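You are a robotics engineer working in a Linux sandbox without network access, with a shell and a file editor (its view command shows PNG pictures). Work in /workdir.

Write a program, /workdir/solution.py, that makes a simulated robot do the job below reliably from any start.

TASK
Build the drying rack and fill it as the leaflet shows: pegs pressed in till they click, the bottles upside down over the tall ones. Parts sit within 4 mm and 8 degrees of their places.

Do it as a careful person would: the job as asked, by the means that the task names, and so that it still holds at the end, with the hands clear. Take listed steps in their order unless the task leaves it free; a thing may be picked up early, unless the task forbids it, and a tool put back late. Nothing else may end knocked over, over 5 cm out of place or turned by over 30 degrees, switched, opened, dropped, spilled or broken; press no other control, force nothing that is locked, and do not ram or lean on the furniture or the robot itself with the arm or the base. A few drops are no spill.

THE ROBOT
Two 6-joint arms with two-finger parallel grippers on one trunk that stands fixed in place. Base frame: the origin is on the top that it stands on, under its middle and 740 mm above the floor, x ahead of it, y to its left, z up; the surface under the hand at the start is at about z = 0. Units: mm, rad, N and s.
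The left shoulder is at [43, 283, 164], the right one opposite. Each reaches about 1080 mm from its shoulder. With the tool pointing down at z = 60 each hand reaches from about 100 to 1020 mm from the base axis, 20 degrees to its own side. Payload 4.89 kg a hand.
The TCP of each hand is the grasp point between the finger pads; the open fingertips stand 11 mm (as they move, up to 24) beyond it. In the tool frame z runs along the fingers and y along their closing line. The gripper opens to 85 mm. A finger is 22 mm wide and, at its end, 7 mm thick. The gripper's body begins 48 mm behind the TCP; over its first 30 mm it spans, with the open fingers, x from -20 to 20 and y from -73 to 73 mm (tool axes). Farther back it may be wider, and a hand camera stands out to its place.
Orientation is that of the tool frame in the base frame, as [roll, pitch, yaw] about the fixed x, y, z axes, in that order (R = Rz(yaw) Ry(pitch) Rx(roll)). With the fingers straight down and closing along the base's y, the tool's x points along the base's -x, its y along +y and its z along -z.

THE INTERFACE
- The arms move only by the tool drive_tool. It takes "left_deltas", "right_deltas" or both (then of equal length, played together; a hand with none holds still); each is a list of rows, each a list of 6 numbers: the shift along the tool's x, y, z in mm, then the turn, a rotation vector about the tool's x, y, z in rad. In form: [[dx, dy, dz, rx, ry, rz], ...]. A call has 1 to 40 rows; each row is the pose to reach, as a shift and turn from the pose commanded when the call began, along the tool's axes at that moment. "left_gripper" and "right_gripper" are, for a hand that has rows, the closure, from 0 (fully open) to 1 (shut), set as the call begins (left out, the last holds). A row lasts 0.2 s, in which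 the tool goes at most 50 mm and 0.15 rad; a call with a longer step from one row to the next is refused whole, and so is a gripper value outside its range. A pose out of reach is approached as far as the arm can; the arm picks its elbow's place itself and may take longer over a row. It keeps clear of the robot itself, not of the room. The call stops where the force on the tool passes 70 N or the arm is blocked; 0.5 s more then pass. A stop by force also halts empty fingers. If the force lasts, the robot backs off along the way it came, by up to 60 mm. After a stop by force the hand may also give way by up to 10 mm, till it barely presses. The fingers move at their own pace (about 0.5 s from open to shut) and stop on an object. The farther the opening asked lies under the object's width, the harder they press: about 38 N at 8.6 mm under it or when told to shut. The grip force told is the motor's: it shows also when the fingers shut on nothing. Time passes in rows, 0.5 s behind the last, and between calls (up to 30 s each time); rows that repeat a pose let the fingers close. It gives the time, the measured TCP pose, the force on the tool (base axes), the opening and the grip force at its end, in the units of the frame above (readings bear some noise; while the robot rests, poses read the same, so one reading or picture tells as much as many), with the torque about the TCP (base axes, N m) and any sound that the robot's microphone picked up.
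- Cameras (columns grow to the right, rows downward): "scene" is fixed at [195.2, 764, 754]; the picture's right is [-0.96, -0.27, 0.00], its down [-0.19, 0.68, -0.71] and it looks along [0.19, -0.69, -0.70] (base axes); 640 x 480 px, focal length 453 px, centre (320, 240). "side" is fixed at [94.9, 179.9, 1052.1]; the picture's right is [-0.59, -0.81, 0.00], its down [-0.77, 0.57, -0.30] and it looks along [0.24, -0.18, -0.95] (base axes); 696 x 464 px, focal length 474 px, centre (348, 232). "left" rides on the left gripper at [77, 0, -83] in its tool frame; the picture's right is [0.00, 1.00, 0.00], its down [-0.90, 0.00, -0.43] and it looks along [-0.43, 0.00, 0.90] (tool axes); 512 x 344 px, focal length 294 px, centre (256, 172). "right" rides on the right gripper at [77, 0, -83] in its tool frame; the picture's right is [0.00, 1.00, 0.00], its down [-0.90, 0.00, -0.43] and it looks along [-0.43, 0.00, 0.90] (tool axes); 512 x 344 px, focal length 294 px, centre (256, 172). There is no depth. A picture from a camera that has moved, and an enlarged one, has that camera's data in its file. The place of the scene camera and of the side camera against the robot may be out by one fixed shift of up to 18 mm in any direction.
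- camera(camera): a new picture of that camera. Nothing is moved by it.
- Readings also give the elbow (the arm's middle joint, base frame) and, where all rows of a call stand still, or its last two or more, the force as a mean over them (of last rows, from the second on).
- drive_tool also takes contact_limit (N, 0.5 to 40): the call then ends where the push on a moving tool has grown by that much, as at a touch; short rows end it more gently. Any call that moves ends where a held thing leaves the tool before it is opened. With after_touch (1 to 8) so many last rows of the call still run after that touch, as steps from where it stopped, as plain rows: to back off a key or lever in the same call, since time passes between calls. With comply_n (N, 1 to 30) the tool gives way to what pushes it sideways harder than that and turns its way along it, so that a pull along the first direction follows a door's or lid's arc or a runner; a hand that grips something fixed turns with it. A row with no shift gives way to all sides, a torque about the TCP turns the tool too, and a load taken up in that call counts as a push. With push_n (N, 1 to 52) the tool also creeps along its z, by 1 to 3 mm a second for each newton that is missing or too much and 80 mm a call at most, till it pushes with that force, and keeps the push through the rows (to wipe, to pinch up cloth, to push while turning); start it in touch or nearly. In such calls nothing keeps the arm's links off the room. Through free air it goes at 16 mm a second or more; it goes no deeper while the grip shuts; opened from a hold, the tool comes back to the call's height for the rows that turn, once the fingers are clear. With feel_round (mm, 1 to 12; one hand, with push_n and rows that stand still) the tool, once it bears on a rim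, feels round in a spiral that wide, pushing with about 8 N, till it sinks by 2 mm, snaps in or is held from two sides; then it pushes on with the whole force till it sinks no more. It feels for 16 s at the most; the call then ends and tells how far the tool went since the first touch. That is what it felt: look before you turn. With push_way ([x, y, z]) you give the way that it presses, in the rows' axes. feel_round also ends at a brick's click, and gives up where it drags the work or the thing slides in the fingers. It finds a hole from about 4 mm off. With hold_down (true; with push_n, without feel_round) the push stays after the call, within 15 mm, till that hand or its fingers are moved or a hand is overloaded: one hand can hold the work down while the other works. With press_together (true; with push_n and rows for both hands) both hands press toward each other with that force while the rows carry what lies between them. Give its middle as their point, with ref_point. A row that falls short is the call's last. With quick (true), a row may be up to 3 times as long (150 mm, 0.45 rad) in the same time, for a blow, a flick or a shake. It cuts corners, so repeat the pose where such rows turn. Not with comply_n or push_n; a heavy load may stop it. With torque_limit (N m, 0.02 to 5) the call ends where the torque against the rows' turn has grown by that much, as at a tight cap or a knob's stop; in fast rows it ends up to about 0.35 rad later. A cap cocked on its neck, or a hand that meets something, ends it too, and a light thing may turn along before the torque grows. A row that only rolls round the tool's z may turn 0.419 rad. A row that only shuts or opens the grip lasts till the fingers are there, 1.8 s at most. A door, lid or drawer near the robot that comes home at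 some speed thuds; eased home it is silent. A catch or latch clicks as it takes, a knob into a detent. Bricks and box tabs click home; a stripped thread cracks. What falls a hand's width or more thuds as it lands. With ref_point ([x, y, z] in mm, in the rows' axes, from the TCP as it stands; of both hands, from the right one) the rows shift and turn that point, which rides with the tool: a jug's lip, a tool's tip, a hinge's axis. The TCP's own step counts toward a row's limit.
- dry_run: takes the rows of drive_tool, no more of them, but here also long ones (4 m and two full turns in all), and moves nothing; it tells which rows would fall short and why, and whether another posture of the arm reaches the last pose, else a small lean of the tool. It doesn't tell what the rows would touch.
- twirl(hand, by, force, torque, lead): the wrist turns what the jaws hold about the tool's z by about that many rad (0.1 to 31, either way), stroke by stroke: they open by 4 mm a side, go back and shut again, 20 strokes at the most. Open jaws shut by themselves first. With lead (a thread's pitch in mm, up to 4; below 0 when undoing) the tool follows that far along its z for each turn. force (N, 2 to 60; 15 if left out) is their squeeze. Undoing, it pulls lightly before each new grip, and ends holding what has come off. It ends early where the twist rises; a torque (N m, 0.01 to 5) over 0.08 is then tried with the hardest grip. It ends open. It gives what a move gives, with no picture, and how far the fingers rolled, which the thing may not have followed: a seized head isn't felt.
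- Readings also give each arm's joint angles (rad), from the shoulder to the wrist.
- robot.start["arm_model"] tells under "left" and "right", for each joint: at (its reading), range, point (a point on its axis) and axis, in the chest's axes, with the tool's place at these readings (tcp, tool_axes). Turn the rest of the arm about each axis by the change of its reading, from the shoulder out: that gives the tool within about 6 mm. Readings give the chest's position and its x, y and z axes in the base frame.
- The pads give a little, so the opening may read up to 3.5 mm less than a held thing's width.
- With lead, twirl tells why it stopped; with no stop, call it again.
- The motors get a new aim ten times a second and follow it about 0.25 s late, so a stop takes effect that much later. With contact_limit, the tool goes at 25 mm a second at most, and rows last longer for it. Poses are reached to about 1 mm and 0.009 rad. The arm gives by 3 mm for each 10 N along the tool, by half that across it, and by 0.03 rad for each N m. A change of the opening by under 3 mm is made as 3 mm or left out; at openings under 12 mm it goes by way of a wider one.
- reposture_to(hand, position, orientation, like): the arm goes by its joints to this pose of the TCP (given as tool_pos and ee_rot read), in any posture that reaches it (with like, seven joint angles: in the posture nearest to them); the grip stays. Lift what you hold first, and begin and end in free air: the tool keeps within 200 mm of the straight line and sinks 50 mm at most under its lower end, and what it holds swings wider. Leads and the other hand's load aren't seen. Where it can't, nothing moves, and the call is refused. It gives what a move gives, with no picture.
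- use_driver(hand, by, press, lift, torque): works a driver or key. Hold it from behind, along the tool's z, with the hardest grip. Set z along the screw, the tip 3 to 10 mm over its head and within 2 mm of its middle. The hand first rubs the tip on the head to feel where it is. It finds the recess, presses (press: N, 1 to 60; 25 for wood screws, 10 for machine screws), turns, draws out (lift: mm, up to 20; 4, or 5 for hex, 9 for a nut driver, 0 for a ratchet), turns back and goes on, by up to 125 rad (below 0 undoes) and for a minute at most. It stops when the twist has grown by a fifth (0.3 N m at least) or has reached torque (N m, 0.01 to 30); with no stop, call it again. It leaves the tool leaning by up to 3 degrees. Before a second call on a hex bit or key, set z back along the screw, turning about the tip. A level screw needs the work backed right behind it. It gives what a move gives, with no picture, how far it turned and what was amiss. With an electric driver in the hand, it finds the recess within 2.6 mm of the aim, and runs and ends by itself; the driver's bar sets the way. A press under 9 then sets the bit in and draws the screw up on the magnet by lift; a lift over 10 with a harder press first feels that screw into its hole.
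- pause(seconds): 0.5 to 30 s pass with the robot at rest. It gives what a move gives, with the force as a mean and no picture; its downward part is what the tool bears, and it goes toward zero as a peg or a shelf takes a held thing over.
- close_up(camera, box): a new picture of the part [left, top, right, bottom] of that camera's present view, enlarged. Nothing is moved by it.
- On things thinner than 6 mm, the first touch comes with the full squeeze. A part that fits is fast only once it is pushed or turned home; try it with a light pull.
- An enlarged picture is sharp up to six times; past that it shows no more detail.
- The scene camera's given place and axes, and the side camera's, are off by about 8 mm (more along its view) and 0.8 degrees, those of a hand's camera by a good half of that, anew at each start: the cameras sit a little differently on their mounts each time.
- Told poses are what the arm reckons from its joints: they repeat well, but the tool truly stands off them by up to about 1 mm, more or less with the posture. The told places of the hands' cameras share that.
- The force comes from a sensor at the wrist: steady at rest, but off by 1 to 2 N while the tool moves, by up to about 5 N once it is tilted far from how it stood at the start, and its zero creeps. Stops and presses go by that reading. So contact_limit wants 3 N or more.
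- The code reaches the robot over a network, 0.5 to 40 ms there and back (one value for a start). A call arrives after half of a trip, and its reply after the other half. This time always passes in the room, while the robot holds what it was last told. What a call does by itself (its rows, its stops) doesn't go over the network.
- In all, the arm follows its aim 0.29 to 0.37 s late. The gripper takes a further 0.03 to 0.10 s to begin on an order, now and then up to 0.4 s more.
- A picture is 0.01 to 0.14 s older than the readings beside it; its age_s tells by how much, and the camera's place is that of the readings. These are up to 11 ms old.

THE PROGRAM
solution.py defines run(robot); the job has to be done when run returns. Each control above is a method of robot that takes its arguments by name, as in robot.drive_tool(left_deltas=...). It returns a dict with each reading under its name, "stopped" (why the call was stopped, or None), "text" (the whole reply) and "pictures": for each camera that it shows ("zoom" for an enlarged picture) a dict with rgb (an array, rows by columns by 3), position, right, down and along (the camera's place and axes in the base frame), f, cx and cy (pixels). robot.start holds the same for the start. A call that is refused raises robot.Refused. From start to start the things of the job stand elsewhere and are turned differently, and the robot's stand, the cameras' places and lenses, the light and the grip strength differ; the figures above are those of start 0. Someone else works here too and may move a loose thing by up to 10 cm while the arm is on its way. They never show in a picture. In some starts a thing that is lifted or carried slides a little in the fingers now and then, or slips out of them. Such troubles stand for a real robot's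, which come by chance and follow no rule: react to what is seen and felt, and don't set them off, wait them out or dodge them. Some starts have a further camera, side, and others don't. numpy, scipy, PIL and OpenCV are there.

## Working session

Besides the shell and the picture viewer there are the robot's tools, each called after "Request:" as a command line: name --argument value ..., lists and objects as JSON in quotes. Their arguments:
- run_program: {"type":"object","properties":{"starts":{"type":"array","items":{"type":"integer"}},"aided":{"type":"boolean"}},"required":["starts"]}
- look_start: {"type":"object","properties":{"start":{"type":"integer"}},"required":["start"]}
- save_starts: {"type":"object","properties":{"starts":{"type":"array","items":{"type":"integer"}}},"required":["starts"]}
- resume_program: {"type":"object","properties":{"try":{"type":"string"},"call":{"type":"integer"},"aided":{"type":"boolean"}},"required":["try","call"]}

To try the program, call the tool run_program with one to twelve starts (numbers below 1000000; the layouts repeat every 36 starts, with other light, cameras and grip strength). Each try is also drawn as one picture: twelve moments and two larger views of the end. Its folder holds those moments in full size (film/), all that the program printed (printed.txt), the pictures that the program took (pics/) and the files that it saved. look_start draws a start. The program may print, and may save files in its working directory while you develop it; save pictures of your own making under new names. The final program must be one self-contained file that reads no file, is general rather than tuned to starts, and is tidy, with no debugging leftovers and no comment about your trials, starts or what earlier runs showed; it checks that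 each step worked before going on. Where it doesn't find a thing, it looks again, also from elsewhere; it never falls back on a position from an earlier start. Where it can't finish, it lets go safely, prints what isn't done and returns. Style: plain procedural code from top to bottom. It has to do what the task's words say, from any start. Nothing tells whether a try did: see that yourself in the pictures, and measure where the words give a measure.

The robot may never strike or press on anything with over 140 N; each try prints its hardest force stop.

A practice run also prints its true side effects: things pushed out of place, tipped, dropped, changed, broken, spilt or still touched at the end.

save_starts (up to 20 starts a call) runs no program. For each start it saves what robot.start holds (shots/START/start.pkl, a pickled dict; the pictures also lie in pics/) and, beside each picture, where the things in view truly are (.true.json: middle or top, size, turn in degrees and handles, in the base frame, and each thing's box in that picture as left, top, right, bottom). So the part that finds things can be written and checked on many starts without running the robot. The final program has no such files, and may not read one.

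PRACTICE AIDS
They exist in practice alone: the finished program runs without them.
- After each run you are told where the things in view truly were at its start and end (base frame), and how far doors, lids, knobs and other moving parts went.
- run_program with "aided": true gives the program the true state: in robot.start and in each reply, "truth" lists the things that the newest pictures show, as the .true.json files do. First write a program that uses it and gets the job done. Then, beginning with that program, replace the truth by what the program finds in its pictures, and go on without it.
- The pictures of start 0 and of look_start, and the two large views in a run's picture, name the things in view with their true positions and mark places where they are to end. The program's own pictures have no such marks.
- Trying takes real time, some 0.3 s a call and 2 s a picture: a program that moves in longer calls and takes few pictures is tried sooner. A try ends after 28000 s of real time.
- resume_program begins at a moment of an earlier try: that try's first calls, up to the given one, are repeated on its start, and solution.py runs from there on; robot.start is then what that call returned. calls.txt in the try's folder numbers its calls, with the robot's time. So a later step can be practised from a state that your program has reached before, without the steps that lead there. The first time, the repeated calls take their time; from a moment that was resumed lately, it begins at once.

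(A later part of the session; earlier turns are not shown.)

```bash
cd /workdir && cat dev/p1_geometry.py dev/p2_motion.py
```

```text
"""Build the drying rack as the leaflet shows and fill it.

The hand cameras are calibrated on the sockets of the deck. Every part is then found by its colour and
outline, gripped, passed to the other hand if it has to be turned over, put in, and looked at again.
Lengths are in mm; poses are 4 x 4 matrices in the base frame.
"""
import collections
import functools
import itertools

import cv2
import numpy as np
from scipy.optimize import least_squares
from scipy.spatial.transform import Rotation

X, Y, Z = np.eye(3)
HANDS = ("left", "right")
OTHER = {"left": "right", "right": "left"}

# Parts as (height, radius) outlines about the axis that points up in the finished rack.
OUTLINES = {
    "green peg": [(0, 2.7), (1, 3.6), (8, 3.6), (8, 6.1), (80, 6.1), (86, 3.5)],
    "yellow peg": [(0, 2.7), (1, 3.6), (8, 3.6), (8, 6.5), (42, 6.4), (48, 3.6)],
    "holder": [(0, 16.25), (61.5, 16.25)],
    "collar": [(0, 19.7), (18, 19.7), (18, 16.2), (0, 16.2), (0, 19.7)],
    "seal": [(0, 19.7), (6, 19.7), (6, 14.3), (0, 14.3), (0, 19.7)],
    "bottle": [(0, 16.0), (14, 16.0), (18, 19.6), (24, 22.0), (109, 22.0), (112, 19.5)],
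    "brush": [(0, 8.0), (85, 8.0), (85, 10.7), (124, 10.9), (128, 2.0)],
}
LENGTH = {kind: max(h for h, _ in outline) for kind, outline in OUTLINES.items()}
RADIUS = {kind: max(r for _, r in outline) for kind, outline in OUTLINES.items()}
RINGS = ("collar", "seal")
BRISTLES = 84.0
MOUTHS = {"bottle": [(-1, 12.5)], "holder": [(1, 13.2)], "collar": [(1, 16.2), (1, 19.7), (-1, 16.2), (-1, 19.7)]}
SOCKET = [(0, 7.75), (7.8, 7.75)]

# For each kind of part: the width that the fingers meet, how far under it they are sent, the heights between
# which they may bear, how much of that they must cover, and how far the part is lowered straight into place.
WIDTH = {"deck": 8.4, "green peg": 12.2, "yellow peg": 13.0, "holder": 32.5, "collar": 39.4, "seal": 39.4,
         "bottle": 44.0, "brush": 21.5}
SQUEEZE = {"deck": 9, "green peg": 13, "yellow peg": 13, "holder": 7, "collar": 7, "seal": 14, "bottle": 7,
           "brush": 7}
SHANK = {"green peg": (9, 80), "yellow peg": (8, 42), "holder": (0, 61), "collar": (0, 18), "bottle": (24, 109),
         "brush": (86, 124)}
LEAST_BITE = {"green peg": 8, "yellow peg": 6, "holder": 12, "collar": 8, "bottle": 12, "brush": 15}
LEAD_IN = {"deck": 30, "green peg": 25, "yellow peg": 25, "holder": 25, "collar": 62, "seal": 54, "bottle": 100,
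           "brush": 75}

# How high above its place a part may come to a touch, and the parts that fit too closely to go in by sight alone.
SEATED = {"deck": 2.0, "green peg": 5.8, "yellow peg": 5.8, "holder": 3.0, "collar": 6.0, "seal": 3.5, "bottle": 10.0,
          "brush": 20.0}
TIGHT = ("deck", "green peg", "yellow peg", "holder")
DETENT = 3.7

# The soft seal is squeezed too narrow to pass over its socket, so it is let go just above that.
RELEASE = collections.defaultdict(float, seal=10.0)

# The deck, from the middle of its upper face, with x toward the green row.
DECK_HALF = (71.5, 111.5)
DECK_THICKNESS = 5.6
DECK_LEVEL = 23.6
SOCKET_HEIGHT = 7.8
YELLOW_SOCKETS = [(-42, 81), (-42, 27), (-42, -27), (-42, -81)]
GREEN_SOCKETS = [(40, 84), (40, 26), (40, -32)]
HOLDER_SEAT = (40, -85)
TAB = ((-6, 2.4), (-22, 22), (0, 30.4))
SEATS = {"deck": [(0, 0)], "green peg": GREEN_SOCKETS, "yellow peg": YELLOW_SOCKETS, "holder": [HOLDER_SEAT],
         "collar": YELLOW_SOCKETS[:2], "seal": YELLOW_SOCKETS[2:], "bottle": GREEN_SOCKETS, "brush": [HOLDER_SEAT]}
STEPS = [(kind, seat) for kind, seats in SEATS.items() for seat in seats]

# The tray, and the board that it is fixed on, from the middle of the tray at table level.
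TRAY_HALF = (75.6, 115.5)
TRAY_RIM = 26.0
BOARD = ((-124, 183), (-405, 400), (0, 6))
STANDS = ([(-95, 195 + 55 * i, 10.7, 16) for i in range(4)] + [(-90, -170 - 55 * i, 10.7, 16) for i in range(3)]
          + [(62, -335, 13.5, 22)])
RAILS = [((-27, 17), (y - 12, y + 12), (6, 14)) for y in (-180, -255)]
CHOCKS = [((-83, 83), (-42, 42), (6, 16)), ((-42, 42), (-123, 123), (6, 16))]
FURNITURE = [((410, 900), (-2000, 2000), (-100, 2000)), ((363, 900), (345, 2000), (305, 2000)),
             ((85, 900), (-2000, -620), (490, 2000)), ((85, 900), (-2000, 2000), (880, 2000))]
UNEXPLORED = [((480, 900), (-400, 450), (0, 290)), ((680, 900), (-2000, 2000), (0, 2000)),
              ((350, 900), (-2000, -490), (490, 2000)), ((630, 900), (225, 2000), (305, 2000))]
SEARCH_SPOTS = [(330, 130), (300, 440), (130, 260), (330, -180), (380, -480), (130, -260), (520, -330), (500, 420),
                (130, 0), (200, -650), (200, 650)]
LEAFLET_MIDDLE, LEAFLET_FACING = (282, 0, 138), (-268, 0, 145)
ABOVE_THINGS = 135.0
BLOCKS = {"deck": (DECK_HALF, -2.5, 0), "tray": (TRAY_HALF, 6, TRAY_RIM), "leaflet": ((152, 210), -2, 0)}

# A colour lies within bounds on redness, yellowness and lightness: each row, ending in a constant, is above 0.
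COLOURS = {
    "yellow": [(-18, 7, 0, -1.5), (0, 7, 0, -3.0), (15, 0, 0, 0.6)],
    "green": [(-12, 0, 0, -0.5), (3, 7, 0, -0.7)],
    "teal": [(-15, 0, 0, -1.7), (-3, -7, 0, 0.7)],
    "orange": [(15, -4.8, 0, -0.9), (-3, 9, 0, -3.3)],
    "pink": [(10, -4, 0, -0.9), (3, -9, 0, 3.3)],
    "blue": [(-8, -10, 0, 0.5), (25, -5, 0, 1.2), (0, 0, 5, -1.8)],
    "shaded blue": [(0, -15, -4.5, 6.9), (25, -5, 0, 1.2), (0, 0, 8, -2.4)],
    "black": [(0, -4.5, -9, 5.0), (15, 0, 0, 1.0)],
    "white": [(0, -12, 0, 1.6), (0, 0, 4, -3.0), (20, 0, 0, 1.0)],
}
COLOUR = {"green peg": "green", "yellow peg": "yellow", "holder": "teal", "collar": "black", "seal": "orange",
          "bottle": "blue", "brush": "pink", "deck": "white", "tray": "teal", "leaflet": "white"}
WOOD = np.array([1.3, 1.0, 0.66])
PICTURE = np.array([512.0, 344.0])
ROUND = np.array([(np.cos(a), np.sin(a), 0) for a in np.arange(24) * np.pi / 12])

# The right arm; the left one is its mirror image.
SHOULDER = np.array([60.0, -420.0, 164.0])
UPPER_ARM, FOREARM, SIDE_STEP, WRIST, TOOL = 425.0, 392.0, 134.0, 100.0, 242.0
JOINT_LOW = np.array([-2.9, -1.6, 0.25, -1.08, 0.3, -2.98])
JOINT_HIGH = np.array([2.9, 1.9, 2.8, 4.7, 2.8, 2.98])
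JOINT_LEVERS = np.array([750.0, 750.0, 550.0, 330.0, 280.0, 110.0])
LIMB_RADII = np.array([60.0, 61.0, 52.0, 59.0, 42.0, 42.0, 42.0, 41.0])
LIMB_BERTHS = np.array([2.0, 2.0, 15.0, 22.0, 22.0, 22.0, 22.0, 22.0])
FULL_GAP = 85.0
FAR = 130.0
PARKED = [np.array([pan, -0.35, 1.85, 1.5, 1.57, 0.0]) for pan in (-0.35, -1.3, -2.5)]

job = {}


class Trouble(Exception):
    """A step has not worked out; it may be tried again."""


class Impasse(Exception):
    """The job cannot go on."""


# ---------------------------------------------------------------- poses

def unit(v):
    return np.asarray(v, float) / np.linalg.norm(v, axis=-1, keepdims=True)


def frame(place, z=Z, x=X):
    """The pose at a place with this z axis, its x axis as near to x as can be."""
    z = unit(z)
    y = np.cross(z, x)
    y = unit(y if np.linalg.norm(y) > 1e-6 else np.cross(z, np.roll(x, 1)))
    pose = np.eye(4)
    pose[:3] = np.column_stack([np.cross(y, z), y, z, place])
    return pose


def turn(vector, place=(0, 0, 0)):
    """The pose of a rotation vector and a place; also of many at once."""
    rotation = Rotation.from_rotvec(vector).as_matrix()
    pose = np.zeros(rotation.shape[:-2] + (4, 4))
    pose[..., :3, :3], pose[..., :3, 3], pose[..., 3, 3] = rotation, place, 1
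    return pose


def shifted(pose, by):
    pose = np.array(pose)
    pose[..., :3, 3] += by
    return pose


def apply(pose, points):
    return np.asarray(points, float) @ np.swapaxes(pose[..., :3, :3], -1, -2) + pose[..., None, :3, 3]


def steps(start, ends):
    """The shifts and rotation vectors from one pose to others, along its own axes."""
    relative = np.linalg.inv(start) @ ends
    return relative[..., :3, 3], Rotation.from_matrix(relative[..., :3, :3]).as_rotvec()


def angle(a, b):
    return np.degrees(np.arccos(np.clip(np.dot(unit(a), unit(b)), -1, 1)))


def straight(start, end, step=45.0):
    """Poses on the straight way to the end pose."""
    shift, rotation = steps(start, end)
    count = int(max(np.linalg.norm(shift) / step, np.linalg.norm(rotation) / 0.14)) + 1
    shares = np.linspace(0, 1, count + 1)[1:, None]
    return start @ turn(shares * rotation, shares * shift)


# ---------------------------------------------------------------- kinematics

def mirror(hand):
    return np.array([1.0, -1.0 if hand == "left" else 1.0, 1.0, 1.0])


def forward(hand, joints):
    """The tool pose, and the two ends of each limb from the base to the gripper."""
    q = [np.asarray(joints, float)[..., i, None] for i in range(6)]
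    out, side = np.cos(q[0]) * X + np.sin(q[0]) * Y, np.cos(q[0]) * Y - np.sin(q[0]) * X
    shoulder = SHOULDER + 0 * out
    elbow = shoulder + UPPER_ARM * (np.sin(q[1]) * out + np.cos(q[1]) * Z)
    wrist = elbow + FOREARM * (np.sin(q[1] + q[2]) * out + np.cos(q[1] + q[2]) * Z)
    pitch = q[1] + q[2] - q[3]
    link = np.cos(pitch) * out - np.sin(pitch) * Z
    z = np.cos(q[4]) * side - np.sin(q[4]) * (np.cos(pitch) * Z + np.sin(pitch) * out)
    x = -np.cos(q[5]) * link - np.sin(q[5]) * np.cross(z, link)
    knee = wrist + SIDE_STEP * side
    hub = knee + WRIST * link
    pose = np.zeros(z.shape[:-1] + (4, 4))
    pose[..., :3, :], pose[..., 3, 3] = np.stack([x, np.cross(z, x), z, hub + TOOL * z], -1), 1
    limbs = [(shoulder - 160 * Z, shoulder + 8 * Z), (shoulder, shoulder + 150 * side),
             (shoulder + 138 * side, elbow + 138 * side), (elbow + 150 * side, elbow + 20 * side),
             (elbow + 7 * side, wrist + 7 * side), (wrist - 12 * side, knee), (knee - 18 * link, hub),
             (hub - 18 * z, hub + 110 * z)]
    flip = mirror(hand)
    return pose * np.outer(flip, flip), np.stack([np.stack(ends, -2) for ends in limbs], -3) * flip[:3]


def inverse(hand, pose):
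    """The joint angles for a tool pose with the elbow up; not a number where it is out of reach."""
    pose = pose * np.outer(mirror(hand), mirror(hand))
    x, z = pose[..., :3, 0], pose[..., :3, 2]
    hub = pose[..., :3, 3] - TOOL * z - SHOULDER
    with np.errstate(invalid="ignore"):
        pan = np.arctan2(hub[..., 1], hub[..., 0]) - np.arcsin(SIDE_STEP / np.hypot(hub[..., 0], hub[..., 1]))
        out = np.cos(pan)[..., None] * X + np.sin(pan)[..., None] * Y
        pitch = np.arctan2(-(z * out).sum(-1), -z[..., 2])
        link = np.cos(pitch)[..., None] * out - np.sin(pitch)[..., None] * Z
        wrist = hub - WRIST * link
        ahead, up = (wrist * out).sum(-1), wrist[..., 2]
        elbow = np.arccos((ahead ** 2 + up ** 2 - UPPER_ARM ** 2 - FOREARM ** 2) / (2 * UPPER_ARM * FOREARM))
        lift = np.arctan2(ahead, up) - np.arctan2(FOREARM * np.sin(elbow), UPPER_ARM + FOREARM * np.cos(elbow))
        bend = (lift + elbow - pitch + 1.3) % (2 * np.pi) - 1.3
        swing = np.arccos((z * np.cross(Z, out)).sum(-1))
        roll = np.arctan2(-(x * np.cross(z, link)).sum(-1), -(x * link).sum(-1))
    return np.stack([pan, lift, elbow, bend, swing, roll], -1)


def in_range(joints):
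    return ((joints > JOINT_LOW) & (joints < JOINT_HIGH)).all(-1)


def tool(hand):
    rotation = Rotation.from_euler("xyz", job["now"][hand + "_ee_rot"])
    return turn(rotation.as_rotvec(), job["now"][hand + "_tool_pos"])


def posture(hand):
    return np.delete(job["now"][hand + "_joint angles"], 2)


def gap(hand):
    return job["now"][hand + "_finger_gap"]


def fingertip(opening):
    """How far the fingertips stand beyond the TCP at this opening."""
    return np.sqrt(57.5 ** 2 - (opening / 2 - 5.7) ** 2) - 33.3


# ---------------------------------------------------------------- room for the arms

def box(pose, spans):
    """A solid as one row: middle, axes, half sizes, whether it is round, and the thickness of its skin."""
    spans = np.array(spans, float)
    return np.r_[apply(pose, [spans.mean(1)])[0], pose[:3, :3].T.ravel(), np.diff(spans)[:, 0] / 2, 0, 0]


def cylinder(start, end, radius, skin=0.0):
    start, end = np.asarray(start, float), np.asarray(end, float)
    axes = frame(start, end - start)[:3, :3]
    return np.r_[(start + end) / 2, axes.T.ravel(), radius, radius, np.linalg.norm(end - start) / 2, 1, skin]


CAMERA = frame((77, 0, -83), (-0.4302, 0, 0.9028), Y)
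MAST = [cylinder((0, 0, 0), (0, 0, 70), 48), box(np.eye(4), ((-105, 68), (-20, 20), (75, 105))),
        cylinder((0, 0, 97), (-170, 0, 870), 0, 20), cylinder((-170, 0, 800), (-170, 0, 930), 0, 70)]
FEET = [cylinder((SHOULDER[0], y, low), (SHOULDER[0], y, high), radius, 10)
        for y in (SHOULDER[1], -SHOULDER[1]) for low, high, radius in ((0, 100, 73), (39, 85, 95))]


def distances(points, solids):
    """The signed distance from each point to the nearest of the solids."""
    solids = np.array(solids).reshape(-1, 17)
    low, high = points.reshape(-1, 3).min(0, initial=np.inf), points.reshape(-1, 3).max(0, initial=-np.inf)
    reach = (np.abs(solids[:, 3:12].reshape(-1, 3, 3)) * solids[:, 12:15, None]).sum(1) + solids[:, 16:] + FAR
    solids = solids[((solids[:, :3] + reach > low) & (solids[:, :3] - reach < high)).all(1)].astype(np.float32)
    if not len(solids):
        return np.full(points.shape[:-1], FAR)
    points = points.astype(np.float32)
    a, b, c = [np.abs(points @ solids[:, i:i + 3].T - (solids[:, :3] * solids[:, i:i + 3]).sum(1)) for i in (3, 6, 9)]
    is_round = solids[:, 15] > 0
    a = np.where(is_round, np.sqrt(a * a + b * b), a) - solids[:, 12]
    b = np.where(is_round, np.float32(-1e3), b - solids[:, 13])
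    c = c - solids[:, 14]
    outside = np.sqrt(np.maximum(a, 0) ** 2 + np.maximum(b, 0) ** 2 + np.maximum(c, 0) ** 2)
    return (outside + np.minimum(np.maximum(np.maximum(a, b), c), 0) - solids[:, 16]).min(-1)


def finger_boxes(opening):
    """The spans of the two pads and of the plates behind them, in the tool frame."""
    half, tip = opening / 2, fingertip(opening)
    return [((-width, width), sorted((side * (half + near), side * (half + far))), (tip - 40, tip - short))
            for side in (1, -1) for width, near, far, short in ((11, 0, 7.5, 0), (7.5, 7.5, 13, 4.5))]


@functools.lru_cache(64)
def hand_balls(opening):
    """Balls (x, y, z, radius) that cover the gripper and its camera, in the tool frame, without the fingers."""
    half, tip, shut = opening / 2, fingertip(opening), 1 - opening / FULL_GAP
    joint, crank = np.array([half + 24, tip - 52]), np.array([62 - 7 * shut, -87 + 24 * shut])
    knuckle, root = np.array([half + 8, tip - 47]), np.array([13, -77])
    balls = [(80, 0, -98, 22), (52, 0, -115, 10), (-42, 0, -92, 20), (-42, 0, -108, 20), (0, 0, -118, 40)]
    for side in (1, -1):
        balls += [(0, side * 14, -70, 22), (0, side * 28, -85, 20), (0, side * (half + 15), tip - 50, 13)]
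        balls += [(x, side * y, z, 9) for x in (-6, 6) for y, z in np.linspace(joint, crank, 4)]
        balls += [(x, side * y, z, 7) for x in (-11, 11) for y, z in np.linspace(knuckle, root, 3, endpoint=False)]
    return np.array(balls, float)


@functools.lru_cache(64)
def finger_points(opening):
    """Points along the edges and faces of the fingers, as balls without a radius."""
    points = []
    for across, thick, along in finger_boxes(opening):
        points += itertools.product(np.linspace(*across, 5), thick, [along[1]], [0])
        points += itertools.product(np.linspace(*across, 3), thick, along[1] - np.array([5, 12, 22, 34]), [0])
    return np.array(points)


def part_balls(thing):
    """Balls that cover a part, in its own frame."""
    if thing["kind"] == "deck":
        return np.array([(x, y, 0, 14) for x in np.linspace(-62, 62, 5) for y in np.linspace(-102, 102, 8)])
    length, radius = LENGTH[thing["kind"]], RADIUS[thing["kind"]]
    end = max(length / 2 - 0.6 * radius, 0)
    return np.array([(0, 0, z, 1.1 * radius) for z in np.linspace(-end, end, int(length / radius) + 1)])


def part_solids(thing):
    pose = thing["pose"]
    if thing["kind"] == "deck":
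        studs = [(x, y, 8.0) for x, y in YELLOW_SOCKETS + GREEN_SOCKETS] + [HOLDER_SEAT + (21.0,)]
        return ([box(pose, [(-h, h) for h in DECK_HALF] + [(-DECK_THICKNESS, 0)]),
                 box(pose, TAB)]
                + [cylinder(*apply(pose, [(x, y, 0), (x, y, SOCKET_HEIGHT)]), r) for x, y, r in studs])
    if thing["kind"] == "tray":
        x, y = TRAY_HALF
        walls = [((-x, x), sorted((s * y, s * (y - 3)))) for s in (1, -1)]
        walls += [(sorted((s * x, s * (x - 3))), (-y, y)) for s in (1, -1)]
        return [box(pose, wall + ((6, TRAY_RIM),)) for wall in walls] + [box(pose, ((-x, x), (-y, y), (6, 12)))]
    if thing["kind"] == "leaflet":
        return [box(pose, [(-h - 3, h + 3) for h in BLOCKS["leaflet"][0]] + [(-130, 2)])]
    half = LENGTH[thing["kind"]] / 2
    return [cylinder(*apply(pose, [(0, 0, -half), (0, 0, half)]), RADIUS[thing["kind"]])]


def room_solids(but=None):
    """All that stands on the table, and the furniture."""
    return job["fixtures"] + [solid for thing in job["things"] if thing is not but for solid in part_solids(thing)]


def gripper_solids(pose, opening):
    balls = hand_balls(opening)
    solids = [np.r_[middle, np.eye(3).ravel(), 0, 0, 0, 0, radius]
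              for middle, radius in zip(apply(pose, balls[:, :3]), balls[:, 3])]
    return solids + [box(pose, spans) for spans in finger_boxes(opening)]


def limb_distances(points, ends):
    """The distance of points to the middle line of a limb, for many postures at once."""
    along = (ends[:, 1] - ends[:, 0])[:, None]
    offset = points - ends[:, :1]
    share = np.clip((offset * along).sum(-1) / (along * along).sum(-1), 0, 1)
    return np.linalg.norm(offset - share[..., None] * along, axis=-1)


def arm_balls(hand, joints, opening, load=None):
    """Balls that cover an arm in many postures: their middles and radii, the limb of each, and the limbs' ends."""
    pose, limbs = forward(hand, np.atleast_2d(joints))
    counts = (0, 3, 9, 3, 10, 4, 4, 4)
    groups = [hand_balls(opening), finger_points(opening)]
    if load is not None:
        balls = part_balls(load)
        groups.append(np.column_stack([apply(load["grip"], balls[:, :3]), balls[:, 3]]))
    middles = [np.linspace(limbs[:, i, 0], limbs[:, i, 1], count, axis=1) for i, count in enumerate(counts)]
    middles += [apply(pose, balls[:, :3]) for balls in groups]
    radii = np.concatenate([np.repeat(LIMB_RADII, counts)] + [balls[:, 3] for balls in groups])
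    limb = np.repeat(np.arange(len(middles)), [m.shape[1] for m in middles])
    return np.concatenate(middles, 1), radii, limb, limbs


def leeway(hand, joints, opening, room, other=None, load=None, travelling=False):
    """By how many mm each posture keeps its safe distances; below zero where it does not.

    The columns are for the room, the arm itself, the two groups of solids of the other arm, and the height.
    A travelling arm keeps wide of everything, and high enough to pass over any part, wherever that may be put.
    """
    points, radii, limb, limbs = arm_balls(hand, joints, opening, load)
    margin = np.where(limb < 8, 10.0, np.where(limb == 8, 4.0, 0.8)) + 8.0 * travelling
    margin[limb < 3] = 3.0
    free = np.full((len(points), 5), 100.0)
    free[:, 0] = (distances(points, room) - radii - margin).min(1)
    free[:, 1] = (distances(points[:, limb > 3], FEET) - radii[limb > 3] - 0.8).min(1)
    for own, first, safe in ((0, 4, 22), (1, 4, 24), (2, 5, 40), (4, 8, 20)):
        far = limb >= first
        apart = limb_distances(points[:, far], limbs[:, own]) - radii[far] - LIMB_RADII[own] - safe
        free[:, 1] = np.minimum(free[:, 1], apart.min(1))
    if other is not None:
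        free[:, 2] = (distances(points, other[0]) - radii - 22).min(1)
        free[:, 3] = (distances(points, other[1]) - radii - np.where(limb < 8, 22, margin)).min(1)
    if travelling:
        free[:, 4] = (points[..., 2] - radii)[:, limb > 3].min(1) - ABOVE_THINGS
    return free


def other_arm(hand, joints=None, opening=None):
    """The solids of the camera mast and the other arm; and, apart from them, of its gripper and its load."""
    other = OTHER[hand]
    pose, limbs = forward(other, posture(other) if joints is None else joints)
    gripper, load = gripper_solids(pose, opening or gap(other)), job["load"][other]
    if load is not None and opening is None:
        gripper += part_solids({"kind": load["kind"], "pose": pose @ load["grip"]})
    return MAST + [cylinder(*ends, 0, radius) for ends, radius in zip(limbs, LIMB_RADII + LIMB_BERTHS)], gripper


def effort(start, joints):
    """About how many seconds it takes from one posture to others."""
    return np.linalg.norm((joints - start) * np.array([2.4, 2.0, 1.6, 1.4, 1.4, 1.3]), axis=-1)


def way_is_free(start, end, check):
    count = int(np.linalg.norm((end - start) * JOINT_LEVERS) / 18) + 2
    way = np.linspace(start, end, count)[1:]
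    return all(check(way[first::4]).all() for first in (2, 0, 1, 3) if len(way) > first)


def find_way(hand, goal, opening):
    """Postures that lead an arm to the goal through free room, by two growing trees where need be; or None."""
    start, room, other = posture(hand), room_solids(), other_arm(hand)

    def free_by(joints):
        return leeway(hand, joints, opening, room, other, job["load"][hand], travelling=True)

    ends = np.array([start, goal])
    slack = np.minimum(free_by(ends), 0) - 1

    def check(joints):
        away = np.linalg.norm((joints - ends[:, None]) * JOINT_LEVERS, axis=-1)[..., None]
        needed = slack[:, None] + np.maximum(away - 60, 0) * np.array([0.1, 0.03, 0.05, 0.1, 0.25])
        return (free_by(joints) >= np.minimum(needed.min(0), 0)).all(1)

    if way_is_free(start, goal, check):
        return [start, goal]
    random = job["random"]
    trees = [[(start, [start])], [(goal, [goal])]]
    for attempt in range(400):
        growing, facing = trees[attempt % 2], trees[1 - attempt % 2]
        aim = start + random.random() * (goal - start) + random.normal(size=6) * min(0.25 + attempt / 150, 1.0)
        node, way = min(growing, key=lambda entry: effort(entry[0], aim))
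        aim = np.clip(node + (aim - node) * min(1, 1.5 / effort(node, aim)), JOINT_LOW, JOINT_HIGH)
        if not (check(aim[None])[0] and way_is_free(node, aim, check)):
            continue
        growing.append((aim, way + [aim]))
        node, rest = min(facing, key=lambda entry: effort(entry[0], aim))
        if way_is_free(aim, node, check):
            way = (way + [aim] + rest[::-1])[::-1 if attempt % 2 else 1]
            short = [0]
            while short[-1] < len(way) - 1:
                short.append(next(i for i in range(len(way) - 1, short[-1], -1)
                                  if i == short[-1] + 1 or way_is_free(way[short[-1]], way[i], check)))
            return [way[i] for i in short]
    return None


# ---------------------------------------------------------------- moving

def drive(hand, poses, opening=None, **options):
    """Play poses as rows; tells why the call stopped, or None."""
    options[hand + "_deltas"] = np.hstack(steps(tool(hand), np.array(poses))).tolist()
    if opening is not None:
        options[hand + "_gripper"] = float(np.clip(1 - opening / FULL_GAP, 0, 1))
    job["now"] = job["robot"].drive_tool(**options)
    job["clicked"] |= "snap" in job["now"]["text"] or "click" in job["now"]["text"]
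    return job["now"]["stopped"]


def play(hand, poses, opening=None):
    """Follow poses through free air; tells whether the tool has arrived."""
    poses = list(poses) + [poses[-1]] * 2
    while poses:
        poses[:1] = straight(tool(hand), poses[0], 48)
        too_far = np.linalg.norm(steps(tool(hand), np.array(poses[:40]))[1], axis=1) > 2.9
        count = np.argmax(too_far) if too_far.any() else len(too_far)
        rows, poses = poses[:count], poses[count:]
        stopped = drive(hand, rows, opening)
        if stopped:
            raise Trouble(f"the {hand} arm was stopped: {stopped}")
        shift, rotation = steps(tool(hand), rows[-1])
        if np.linalg.norm(shift) > 8 or np.linalg.norm(rotation) > 0.06:
            return False
    return True


def move(hand, poses, opening=None):
    """Go straight from one pose to the next."""
    poses = [tool(hand)] + list(poses)
    if not play(hand, np.concatenate([straight(a, b) for a, b in zip(poses, poses[1:])]), opening):
        raise Trouble(f"the {hand} arm fell short of its goal")


def align(hand, pose):
    """Move to a pose, and take out what error is left."""
    for _ in range(4):
        shift, rotation = steps(tool(hand), pose)
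        if np.linalg.norm(shift) > 0.5 or np.linalg.norm(rotation) > 0.005:
            move(hand, [pose])


def follow(hand, goal, opening=None):
    """Move an arm to a posture along a free way, at the pace that the rows allow; tells whether it got there."""
    way = find_way(hand, goal, max(gap(hand), opening or 0))
    if way is None:
        return False
    exact = inverse(hand, tool(hand))
    way[0] = exact if np.isfinite(exact).all() else way[0]
    fine = np.concatenate([np.linspace(a, b, int(effort(a, b) * 60) + 2) for a, b in zip(way, way[1:])])
    poses = forward(hand, fine)[0]
    shifts, rotations = steps(poses[:-1], poses[1:])
    pace = np.maximum(np.linalg.norm(shifts, axis=1) / 47, np.linalg.norm(rotations, axis=1) / 0.14)
    rows = np.r_[0, np.cumsum(np.maximum(pace, np.abs(np.diff(fine, axis=0)).max(1) / 0.2))]
    marks = np.linspace(0, rows[-1], int(rows[-1]) + 2)[1:]
    return play(hand, forward(hand, np.column_stack([np.interp(marks, rows, q) for q in fine.T]))[0], opening)


def try_travel(hand, goal, opening=None, parked=None):
    """Bring an arm to a posture, and tell whether it got there.

    The other arm is first brought to its own, and parked if it still bars the way.
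    """
    other = OTHER[hand]
    postures = [posture(other) if parked is None else parked] + (PARKED if job["load"][other] is None else [])
    for parked in postures:
        if is_spared(hand, goal, parked, opening or gap(hand), -3):
            ready = (effort(posture(other), parked) < 0.1
                     or is_spared(other, parked, posture(hand), gap(other), -3) and follow(other, parked)
                     or follow(hand, PARKED[0]) and follow(other, parked))
            if ready and follow(hand, goal, opening):
                return True
    return False


def travel(hand, goal, opening=None, parked=None):
    if not try_travel(hand, goal, opening, parked):
        raise Trouble(f"there is no free way for the {hand} arm")


def is_spared(hand, joints, parked, opening, least=0):
    """Whether these postures of an arm keep clear of the other arm in its posture."""
    return leeway(hand, joints, opening, [], other_arm(hand, parked), job["load"][hand])[:, 2:4].min() >= least


def aside(hand, joints, opening):
    """A posture of the other arm that leaves room for these postures: its present one or a parked one; or None."""
    postures = [posture(OTHER[hand])] + PARKED
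    return next((parked for parked in postures if is_spared(hand, joints, parked, opening)), None)


def set_gap(hand, opening):
    drive(hand, [tool(hand)] * 2, opening)


def creep(hand, poses, limit=5.0):
    """Move slowly through poses, up to a touch; tells whether there was none."""
    poses = [tool(hand)] + list(poses)
    rows = np.concatenate([straight(a, b, 4.5) for a, b in zip(poses, poses[1:])])
    return not any(drive(hand, rows[first:first + 40], contact_limit=limit) for first in range(0, len(rows), 40))
```

```bash
cd /workdir && cat dev/p5_planning.py
```

```text
# ---------------------------------------------------------------- choosing how to look, grip and hand over

def viewpoint(hand, point, distance, tilt, dislike=None):
    """A posture from which a hand camera sees a point, and one for the other arm; or None.

    The line of sight is about tilt degrees off the vertical. dislike gives a cost for poses of the camera.
    """
    tilts = np.unique(np.clip(tilt + np.array([-15, 0, 15, 30]), 0, 80))
    choices = [(lean, np.sin(np.radians(lean)) * way + np.cos(np.radians(lean)) * Z, heading)
               for lean in tilts for way in ROUND[::2 if lean else 24] for heading in ROUND[::2]]
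    lenses = np.array([frame(point + distance * sight, -sight, heading) for _, sight, heading in choices]) @ turn(-0.1 * X)
    joints = inverse(hand, lenses @ np.linalg.inv(CAMERA))
    costs = effort(posture(hand), joints) + np.abs([choice[0] - tilt for choice in choices]) / 6
    costs = np.where(in_range(joints), costs + (dislike(lenses) if dislike else 0), np.inf)
    order = np.argsort(costs)[:np.isfinite(costs).sum()]
    shares, room = np.linspace(0.1, 1 - 30 / distance, 14), room_solids()
    rays = lenses[:, None, :3, 3] + shares[:, None] * (point - lenses[:, None, :3, 3])
    postures = [posture(OTHER[hand])] + (PARKED if job["load"][OTHER[hand]] is None else [])
    for parked in postures:
        other = other_arm(hand, parked)
        for some in np.array_split(order, len(order) // 40 + 1):
            limbs = forward(hand, joints[some])[1]
            arms = [limb_distances(rays[some], limbs[:, i]) - LIMB_RADII[i] for i in range(5)]
            some = some[(np.min(arms + [distances(rays[some], other[0])], 0) > 30 * shares).all(1)
                        & (distances(rays[some], room + other[1]) > 0).all(1)] if len(some) else some
            if len(some):
                free = leeway(hand, joints[some], FULL_GAP, room, other, travelling=True)
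                good = (free[:, :4].min(1) >= 0) & (free[:, 4] > -40)
                if good.any():
                    return joints[some[good][0]], parked
    return None


def look_from(hand, point, distance, tilt, dislike=None):
    """Turn a hand camera to a point; tells whether that could be done."""
    found = None if job["load"][hand] else viewpoint(hand, np.array(point, float), distance, tilt, dislike)
    return found is not None and try_travel(hand, found[0], FULL_GAP, found[1])


@functools.lru_cache(None)
def grips(kind):
    """Ways to hold a part: its poses in the tool frame, and for each how poor the hold is, the angle in degrees
    by which the tool is off the top of the part, and how much of the top is left free."""
    tip = fingertip(WIDTH[kind])
    if kind == "deck":
        poses = np.array([frame((0, 0, tip + height), -Z, side * Y) for height in (9, 15, 20) for side in (1, -1)])
        return poses @ turn(0 * Z, -np.mean(TAB[0]) * X), np.arange(6) // 2, np.zeros(6), np.zeros(6)
    if kind == "seal":
        poses = np.array([frame((0, 0, tip - depth), -Z) for depth in (2.7, 2.0)])
        return poses, np.array([0, 4]), np.zeros(2), np.zeros(2)
    length, (low, high) = LENGTH[kind], SHANK[kind]
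    pitches = np.array([0, 180] + [side * pitch for pitch in (15, 30, 45, 55, 65, 78, 90, 102, 115, 125, 135, 150, 165)
                                   for side in (1, -1)])
    depths = np.r_[-4:6, 7, 10, 14, 18] if RADIUS[kind] < 8 else np.r_[0:5, 6, 9, 12, 15, 18, 22]
    choices = np.array(list(itertools.product(pitches, np.arange(0, length + 1, max(length // 16, 2)), depths)), float)
    pitch, height, depth = choices.T
    axes = np.outer(np.sin(np.radians(pitch)), X) - np.outer(np.cos(np.radians(pitch)), Z)
    places = np.outer(tip - depth, Z) + (length / 2 - height)[:, None] * axes
    _, first = np.unique(np.column_stack([pitch, places]).round(), axis=0, return_index=True)
    poses = turn(np.outer(np.pi - np.radians(pitch[first]), Y), places[first])
    heights = np.arange(low + 0.25, high, 0.5)
    line = apply(poses, np.outer(heights - length / 2, Z))
    covered = (np.abs(line[..., 0]) < 10.5) & (line[..., 2] < tip - 0.7) & (line[..., 2] > tip - 36)
    bite, middle = covered.sum(1) / 2, (covered * heights).sum(1) / np.maximum(covered.sum(1), 1)
    inside = np.where(covered, np.minimum(tip - line[..., 2], 11 - np.abs(line[..., 0])), 0).max(1)
    mean_depth = (covered * (tip - line[..., 2])).sum(1) / np.maximum(covered.sum(1), 1)
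    local = np.linalg.inv(poses)
    palm = palm_room(local, WIDTH[kind], part_solids({"kind": kind, "pose": np.eye(4)}))
    free_top = length / 2 - apply(local, finger_points(WIDTH[kind])[:, :3])[..., 2].max(1)
    poor = (2.5 * np.maximum(1 - bite / min(high - low, 26), 0) + np.abs(middle - length / 2) / 60
            + 2 * np.maximum(1 - inside / min(0.7 * RADIUS[kind], 10), 0) + 2.5 * np.maximum(3 - mean_depth, 0))
    good = (bite >= LEAST_BITE[kind]) & (inside > 2.2) & (palm > 1)
    return poses[good], poor[good], np.abs(pitch[first][good]), free_top[good]


def end_grips(kind):
    """The same for ways to hold a short part by its two ends, which only serve to move it elsewhere."""
    side, offset, depth = np.array(list(itertools.product((1, -1), np.arange(-9, 10, 1.5), np.arange(1.5, 8, 0.5)))).T
    places = np.outer(offset, X) + np.outer(fingertip(LENGTH[kind]) - depth, Z)
    poses = turn(np.outer(side * np.pi / 2, X), places)
    return poses, (offset / 7) ** 2 + np.abs(6 - depth) / 2, np.full(len(side), 90.0), np.zeros(len(side))


def width_in(kind, grip):
    """The width of a part between the pads."""
    return LENGTH[kind] if abs(grip[1, 2]) > 0.7 else WIDTH[kind]


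def lead_in(pose, rise):
    """Poses of the tool from a part's place outward: straight up first, then back along the tool."""
    ups = np.array([up * Z for up in np.linspace(0, rise, int(rise / 16) + 2)])
    backs = rise * Z - np.outer(np.linspace(0, max(115 - rise, 20), 4)[1:], pose[:3, 2])
    return np.array([shifted(pose, offset) for offset in np.r_[ups, backs]])


def reaches(hand, poses, opening, room):
    """The postures of an arm along these poses, and one for the other arm; or None if it cannot go there."""
    joints = inverse(hand, poses)
    if in_range(joints).all() and leeway(hand, joints, opening, room).min() >= 0:
        parked = aside(hand, joints, opening)
        if parked is not None:
            return joints, parked
    return None


def finger_room(poses, opening, solids):
    """How far the fingers at each pose are from the solids."""
    points = finger_points(opening)[:, :3]
    return np.concatenate([distances(apply(some, points), solids).min(1)
                           for some in np.array_split(poses, len(poses) // 300 + 1)])


def palm_room(poses, opening, solids):
    """The same for the rest of the gripper."""
    balls = hand_balls(opening)
    return (distances(apply(poses, balls[:, :3]), solids) - balls[:, 3]).min(1)


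def spins(kind, count=24):
    return turn(np.outer(np.arange(1 if kind == "deck" else count) * 2 * np.pi / count, Z))


def ways_to_put(hand, kind, grip, target):
    """How a hand can bring a part that it holds to its place, the best way first."""
    room, poses = room_solids(), shifted(target, RELEASE[kind] * Z) @ spins(kind) @ np.linalg.inv(grip)
    joints = inverse(hand, poses)
    for play_room in (8, 4.5):
        opening = WIDTH[kind] + play_room
        spare = finger_room(shifted(poses, 1.5 * Z), opening + 6, room)
        costs = np.where(in_range(joints), effort(posture(hand), joints) - 0.5 * np.minimum(spare, 3), np.inf)
        for index in np.argsort(costs)[:np.isfinite(costs).sum()]:
            found = reaches(hand, shifted(lead_in(poses[index], LEAD_IN[kind]), 1.0 * Z), opening, room)
            if found is not None:
                yield {"pose": poses[index], "opening": opening, "joints": found[0], "parked": found[1]}


def ways_to_take(thing, play_room, by_ends):
    """Grips on a lying or standing part that leave the fingers room, with the hand, the use and the cost of each."""
    kind, room, axis = thing["kind"], room_solids(but=thing), thing["pose"][:3, 2]
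    holds, poor, pitch, free_top = end_grips(kind) if by_ends else grips(kind)
    heading = Z if abs(axis[2]) < 0.9 else (thing if kind == "deck" else known("tray")[0])["pose"][:3, 0]
    is_cornered = distances(thing["pose"][None, :3, 3], FEET)[0] < 50
    poses = frame(place_of(thing), axis, heading) @ spins(kind, 72 if is_cornered else 24)
    poses = poses[:, None] @ np.linalg.inv(holds)
    lean = np.degrees(np.arccos(np.clip(-poses[..., 2, 2], -1, 1)))
    spin, hold = np.nonzero((lean < (72 if is_cornered else 62)) & (np.abs(poses[..., 2, 1]) < (0.6 if kind not in RINGS else 0.3)))
    width = width_in(kind, holds[0])
    tips = [(x, y, fingertip(width)) for x in (-11, 11) for y in (-width / 2, width / 2)]
    low = distances(apply(poses[spin, hold], tips), room + FEET).min(1) < 0
    spin, hold = spin[~low], hold[~low]
    poses, lean, opening = poses[spin, hold], lean[spin, hold], width + play_room
    cramped = (play_room < 8) + (0.4 * np.maximum(6 - finger_room(poses, opening, FEET), 0) if is_cornered else 0)
    wanted_top = min(0.4 * LENGTH.get(kind, np.inf), 40)
    uses = {"put": np.where(pitch <= 55, (pitch / 22) ** 2, np.inf),
            "hand over": np.where(free_top > 0.7 * wanted_top, 4 + 5 * np.maximum(1 - free_top / wanted_top, 0), np.inf),
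            "lay aside": np.full(len(holds), 30.0)}
    groups = spin * 1000 + np.unique(holds[:, :3, 2].round(2), axis=0, return_inverse=True)[1].ravel()[hold]
    spare, options = np.full(len(poses), np.nan), []
    for use, extra in uses.items():
        costs = poor[hold] + extra[hold] + cramped + (lean / 30) ** 2 + 6 * poses[:, 2, 1] ** 2
        order = np.argsort(costs)[:np.isfinite(costs).sum()]
        for group in np.unique(groups[order]):
            members = order[groups[order] == group]
            for some in np.array_split(members, len(members) // 12 + 1):
                new = some[np.isnan(spare[some])]
                if len(new):
                    tight = np.min([finger_room(poses[new], opening, room + FEET), palm_room(poses[new], opening, FEET),
                                    palm_room(poses[new], opening, room) - 3], 0) < 1
                    spare[new] = np.where(tight, -1, finger_room(shifted(poses[new], 3 * Z), opening + 5, room))
                if (spare[some] > -1).any():
                    total = np.where(spare[some] > -1, costs[some] - 0.3 * np.minimum(spare[some], 2), np.inf)
                    options.append((total.min(), use, poses[some[np.argmin(total)]], holds[hold[some[np.argmin(total)]]]))
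                    break
    ways = []
    for hand in HANDS if options else ():
        joints = inverse(hand, np.array([option[2] for option in options]))
        strains = 0.25 * effort(PARKED[0], joints) + 10 * np.maximum(0.9 - joints[:, 2], 0)
        ways += [{"cost": cost + strain, "use": use, "pose": pose, "grip": grip, "hand": hand, "opening": opening}
                 for (cost, use, pose, grip), strain, fine in zip(options, strains, in_range(joints)) if fine]
    return ways


def way_to_hand_over(giver, kind, grip, target):
    """Where and how the other hand can take a part over, so that it can then put it in; or None."""
    taker, opening = OTHER[giver], WIDTH[kind] + 10
    holds, poor, pitch, _ = [column[grips(kind)[2] <= 45] for column in grips(kind)]
    relative = ((grip @ spins(kind, 8))[:, None] @ np.linalg.inv(holds)).reshape(-1, 4, 4)
    holds, crossed = np.tile(holds, (8, 1, 1)), np.abs(relative[:, 1, 1])
    order = np.argsort(np.tile(poor + (pitch / 15) ** 2, 8) + 0.5 * crossed)
    giving = gripper_solids(np.eye(4), WIDTH[kind] + 4) + gripper_solids(np.eye(4), opening)
    random, room, tried = job["random"], room_solids(), []
    backs = turn(0 * ROUND[:4], np.outer([0, -20, -45, -70], Z))
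    for some in np.array_split(order, len(order) // 150 + 1):
        some = some[finger_room(relative[some], opening - 4, giving) > 2.5]
        for index in some[palm_room(relative[some], opening, giving) > 5] if len(some) else ():
            if len(tried) > 7:
                return None
            if any(np.allclose(relative[index, :3, :3], earlier, atol=0.01) for earlier in tried):
                continue
            tried.append(relative[index, :3, :3])
            put = next(ways_to_put(taker, kind, holds[index], target), None)
            if put is None:
                continue
            places = random.uniform((270, -200, 230), (470, 200, 420), (5000, 3))
            poses = turn(Rotation.random(5000, random).as_rotvec(), places) @ np.linalg.inv(grip)
            mine, yours = inverse(giver, poses), inverse(taker, poses @ relative[index])
            costs = effort(PARKED[0], mine) + effort(put["joints"][-1], yours)
            costs = np.where(in_range(mine) & in_range(yours), costs, np.inf)
            for pose in poses[np.argsort(costs)[:min(np.isfinite(costs).sum(), 40)]]:
                mine, yours = inverse(giver, pose @ backs), inverse(taker, pose @ relative[index] @ backs)
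                if not (in_range(mine - 0.08) & in_range(mine + 0.08) & in_range(yours - 0.08) & in_range(yours + 0.08)).all():
                    continue
                free = np.r_[leeway(giver, mine, opening, room, other_arm(giver, yours[0], opening)),
                             leeway(taker, yours, opening, room, other_arm(taker, mine[0], opening))]
                if free[:, 0].min() > 15 and free[:, 1:3].min() > 5 and free[:, 3].min() > 0:
                    return {"giver": mine[0], "taker": yours[-1], "grip": holds[index], "opening": opening,
                            "relative": relative[index]}
    return None


def way_to_lay_aside(hand, kind, grip):
    """How a hand can put a part down on a free piece of the board, as steadily as its grip allows; or None."""
    room, tray, opening = room_solids(), known("tray")[0]["pose"], width_in(kind, grip) + 8
    spots = apply(tray, [(x, y, BOARD[2][1]) for x in range(-70, 141, 15) for y in range(-350, 351, 25)])
    clearance = distances(spots + 12 * Z, [solid for solid in room if solid[2] + solid[14] > 7])
    half = np.hypot(*DECK_HALF) if kind == "deck" else LENGTH[kind] / 2 + RADIUS[kind]
    spots = spots[np.argsort(np.abs(spots[:, 1]) / 10 - np.minimum(clearance, half + 50))[:12]]
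    slopes = {"deck": (90,), "collar": (90, -90), "seal": (90, -90), "holder": (90, -90, 0), "bottle": (90, -90, 0)}
    for slope in np.radians(slopes.get(kind, (0,)) + ((20, -20, 40, -40, 60, -60) if kind != "deck" else ())):
        axes = np.cos(slope) * ROUND[::2] + np.sin(slope) * Z
        parts = np.array([frame(0 * Z, axis, Z if abs(slope) < 1.5 else way) for axis, way in zip(axes, ROUND[::2])])
        poses = (parts[:, None] @ spins(kind, 24 if abs(slope) < 1.5 else 1) @ np.linalg.inv(grip)).reshape(-1, 4, 4)
        poses = poses[np.argsort(poses[:, 2, 2])[:min((poses[:, 2, 2] < -0.55).sum(), 24)]]
        height = DECK_THICKNESS if kind == "deck" else LENGTH[kind] / 2 * abs(np.sin(slope)) + RADIUS[kind] * np.cos(slope)
        for spot, pose in itertools.product(spots, poses):
            lowest = apply(pose, finger_points(opening - 8)[:, :3])[:, 2].min()
            pose = shifted(pose, spot + max(height, -lowest) * Z)
            found = reaches(hand, shifted(lead_in(pose, 40), 2 * Z), opening, room)
            if found is not None:
                return {"pose": pose, "opening": opening, "joints": found[0], "parked": found[1]}
    return None


def has_failed(way):
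    """Whether much the same way to take a part is to blame for too many troubles."""
    return sum(tried["blame"] for tried in job["tried"] if tried["hand"] == way["hand"]
               and np.allclose(tried["pose"][:3], way["pose"][:3], atol=(0.1, 0.1, 0.1, 20))) >= 1


def plan(thing, target):
    """The best way to take a part such that it can be brought to its place; or None."""
    kind, room, fallback, tries = thing["kind"], room_solids(but=thing), None, 0
    for by_ends in (False, True) if kind == "yellow peg" else (False,):
        ways = ways_to_take(thing, 8, by_ends) + ways_to_take(thing, 4.5, by_ends)
        for way in sorted(ways, key=lambda way: way["cost"]):
            if way["use"] == "hand over" and tries > 20 or way["use"] == "lay aside" and fallback or has_failed(way):
                continue
            for way["rise"] in (LEAD_IN[kind], 4) if distances(way["pose"][None, :3, 3], FEET) < 40 else (LEAD_IN[kind],):
                found = reaches(way["hand"], lead_in(way["pose"], way["rise"]), way["opening"], room)
                if found is not None:
                    break
            else:
                continue
            way["joints"], way["parked"] = found
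            if way["use"] == "lay aside":
                fallback = way
                continue
            tries += way["use"] == "hand over"
            kept = job["things"]
            forget(thing)
            if way["use"] == "put":
                onward = next(ways_to_put(way["hand"], kind, way["grip"], target), None)
            else:
                onward = way_to_hand_over(way["hand"], kind, way["grip"], target)
            job["things"] = kept
            if onward is not None:
                return way
    return fallback
```

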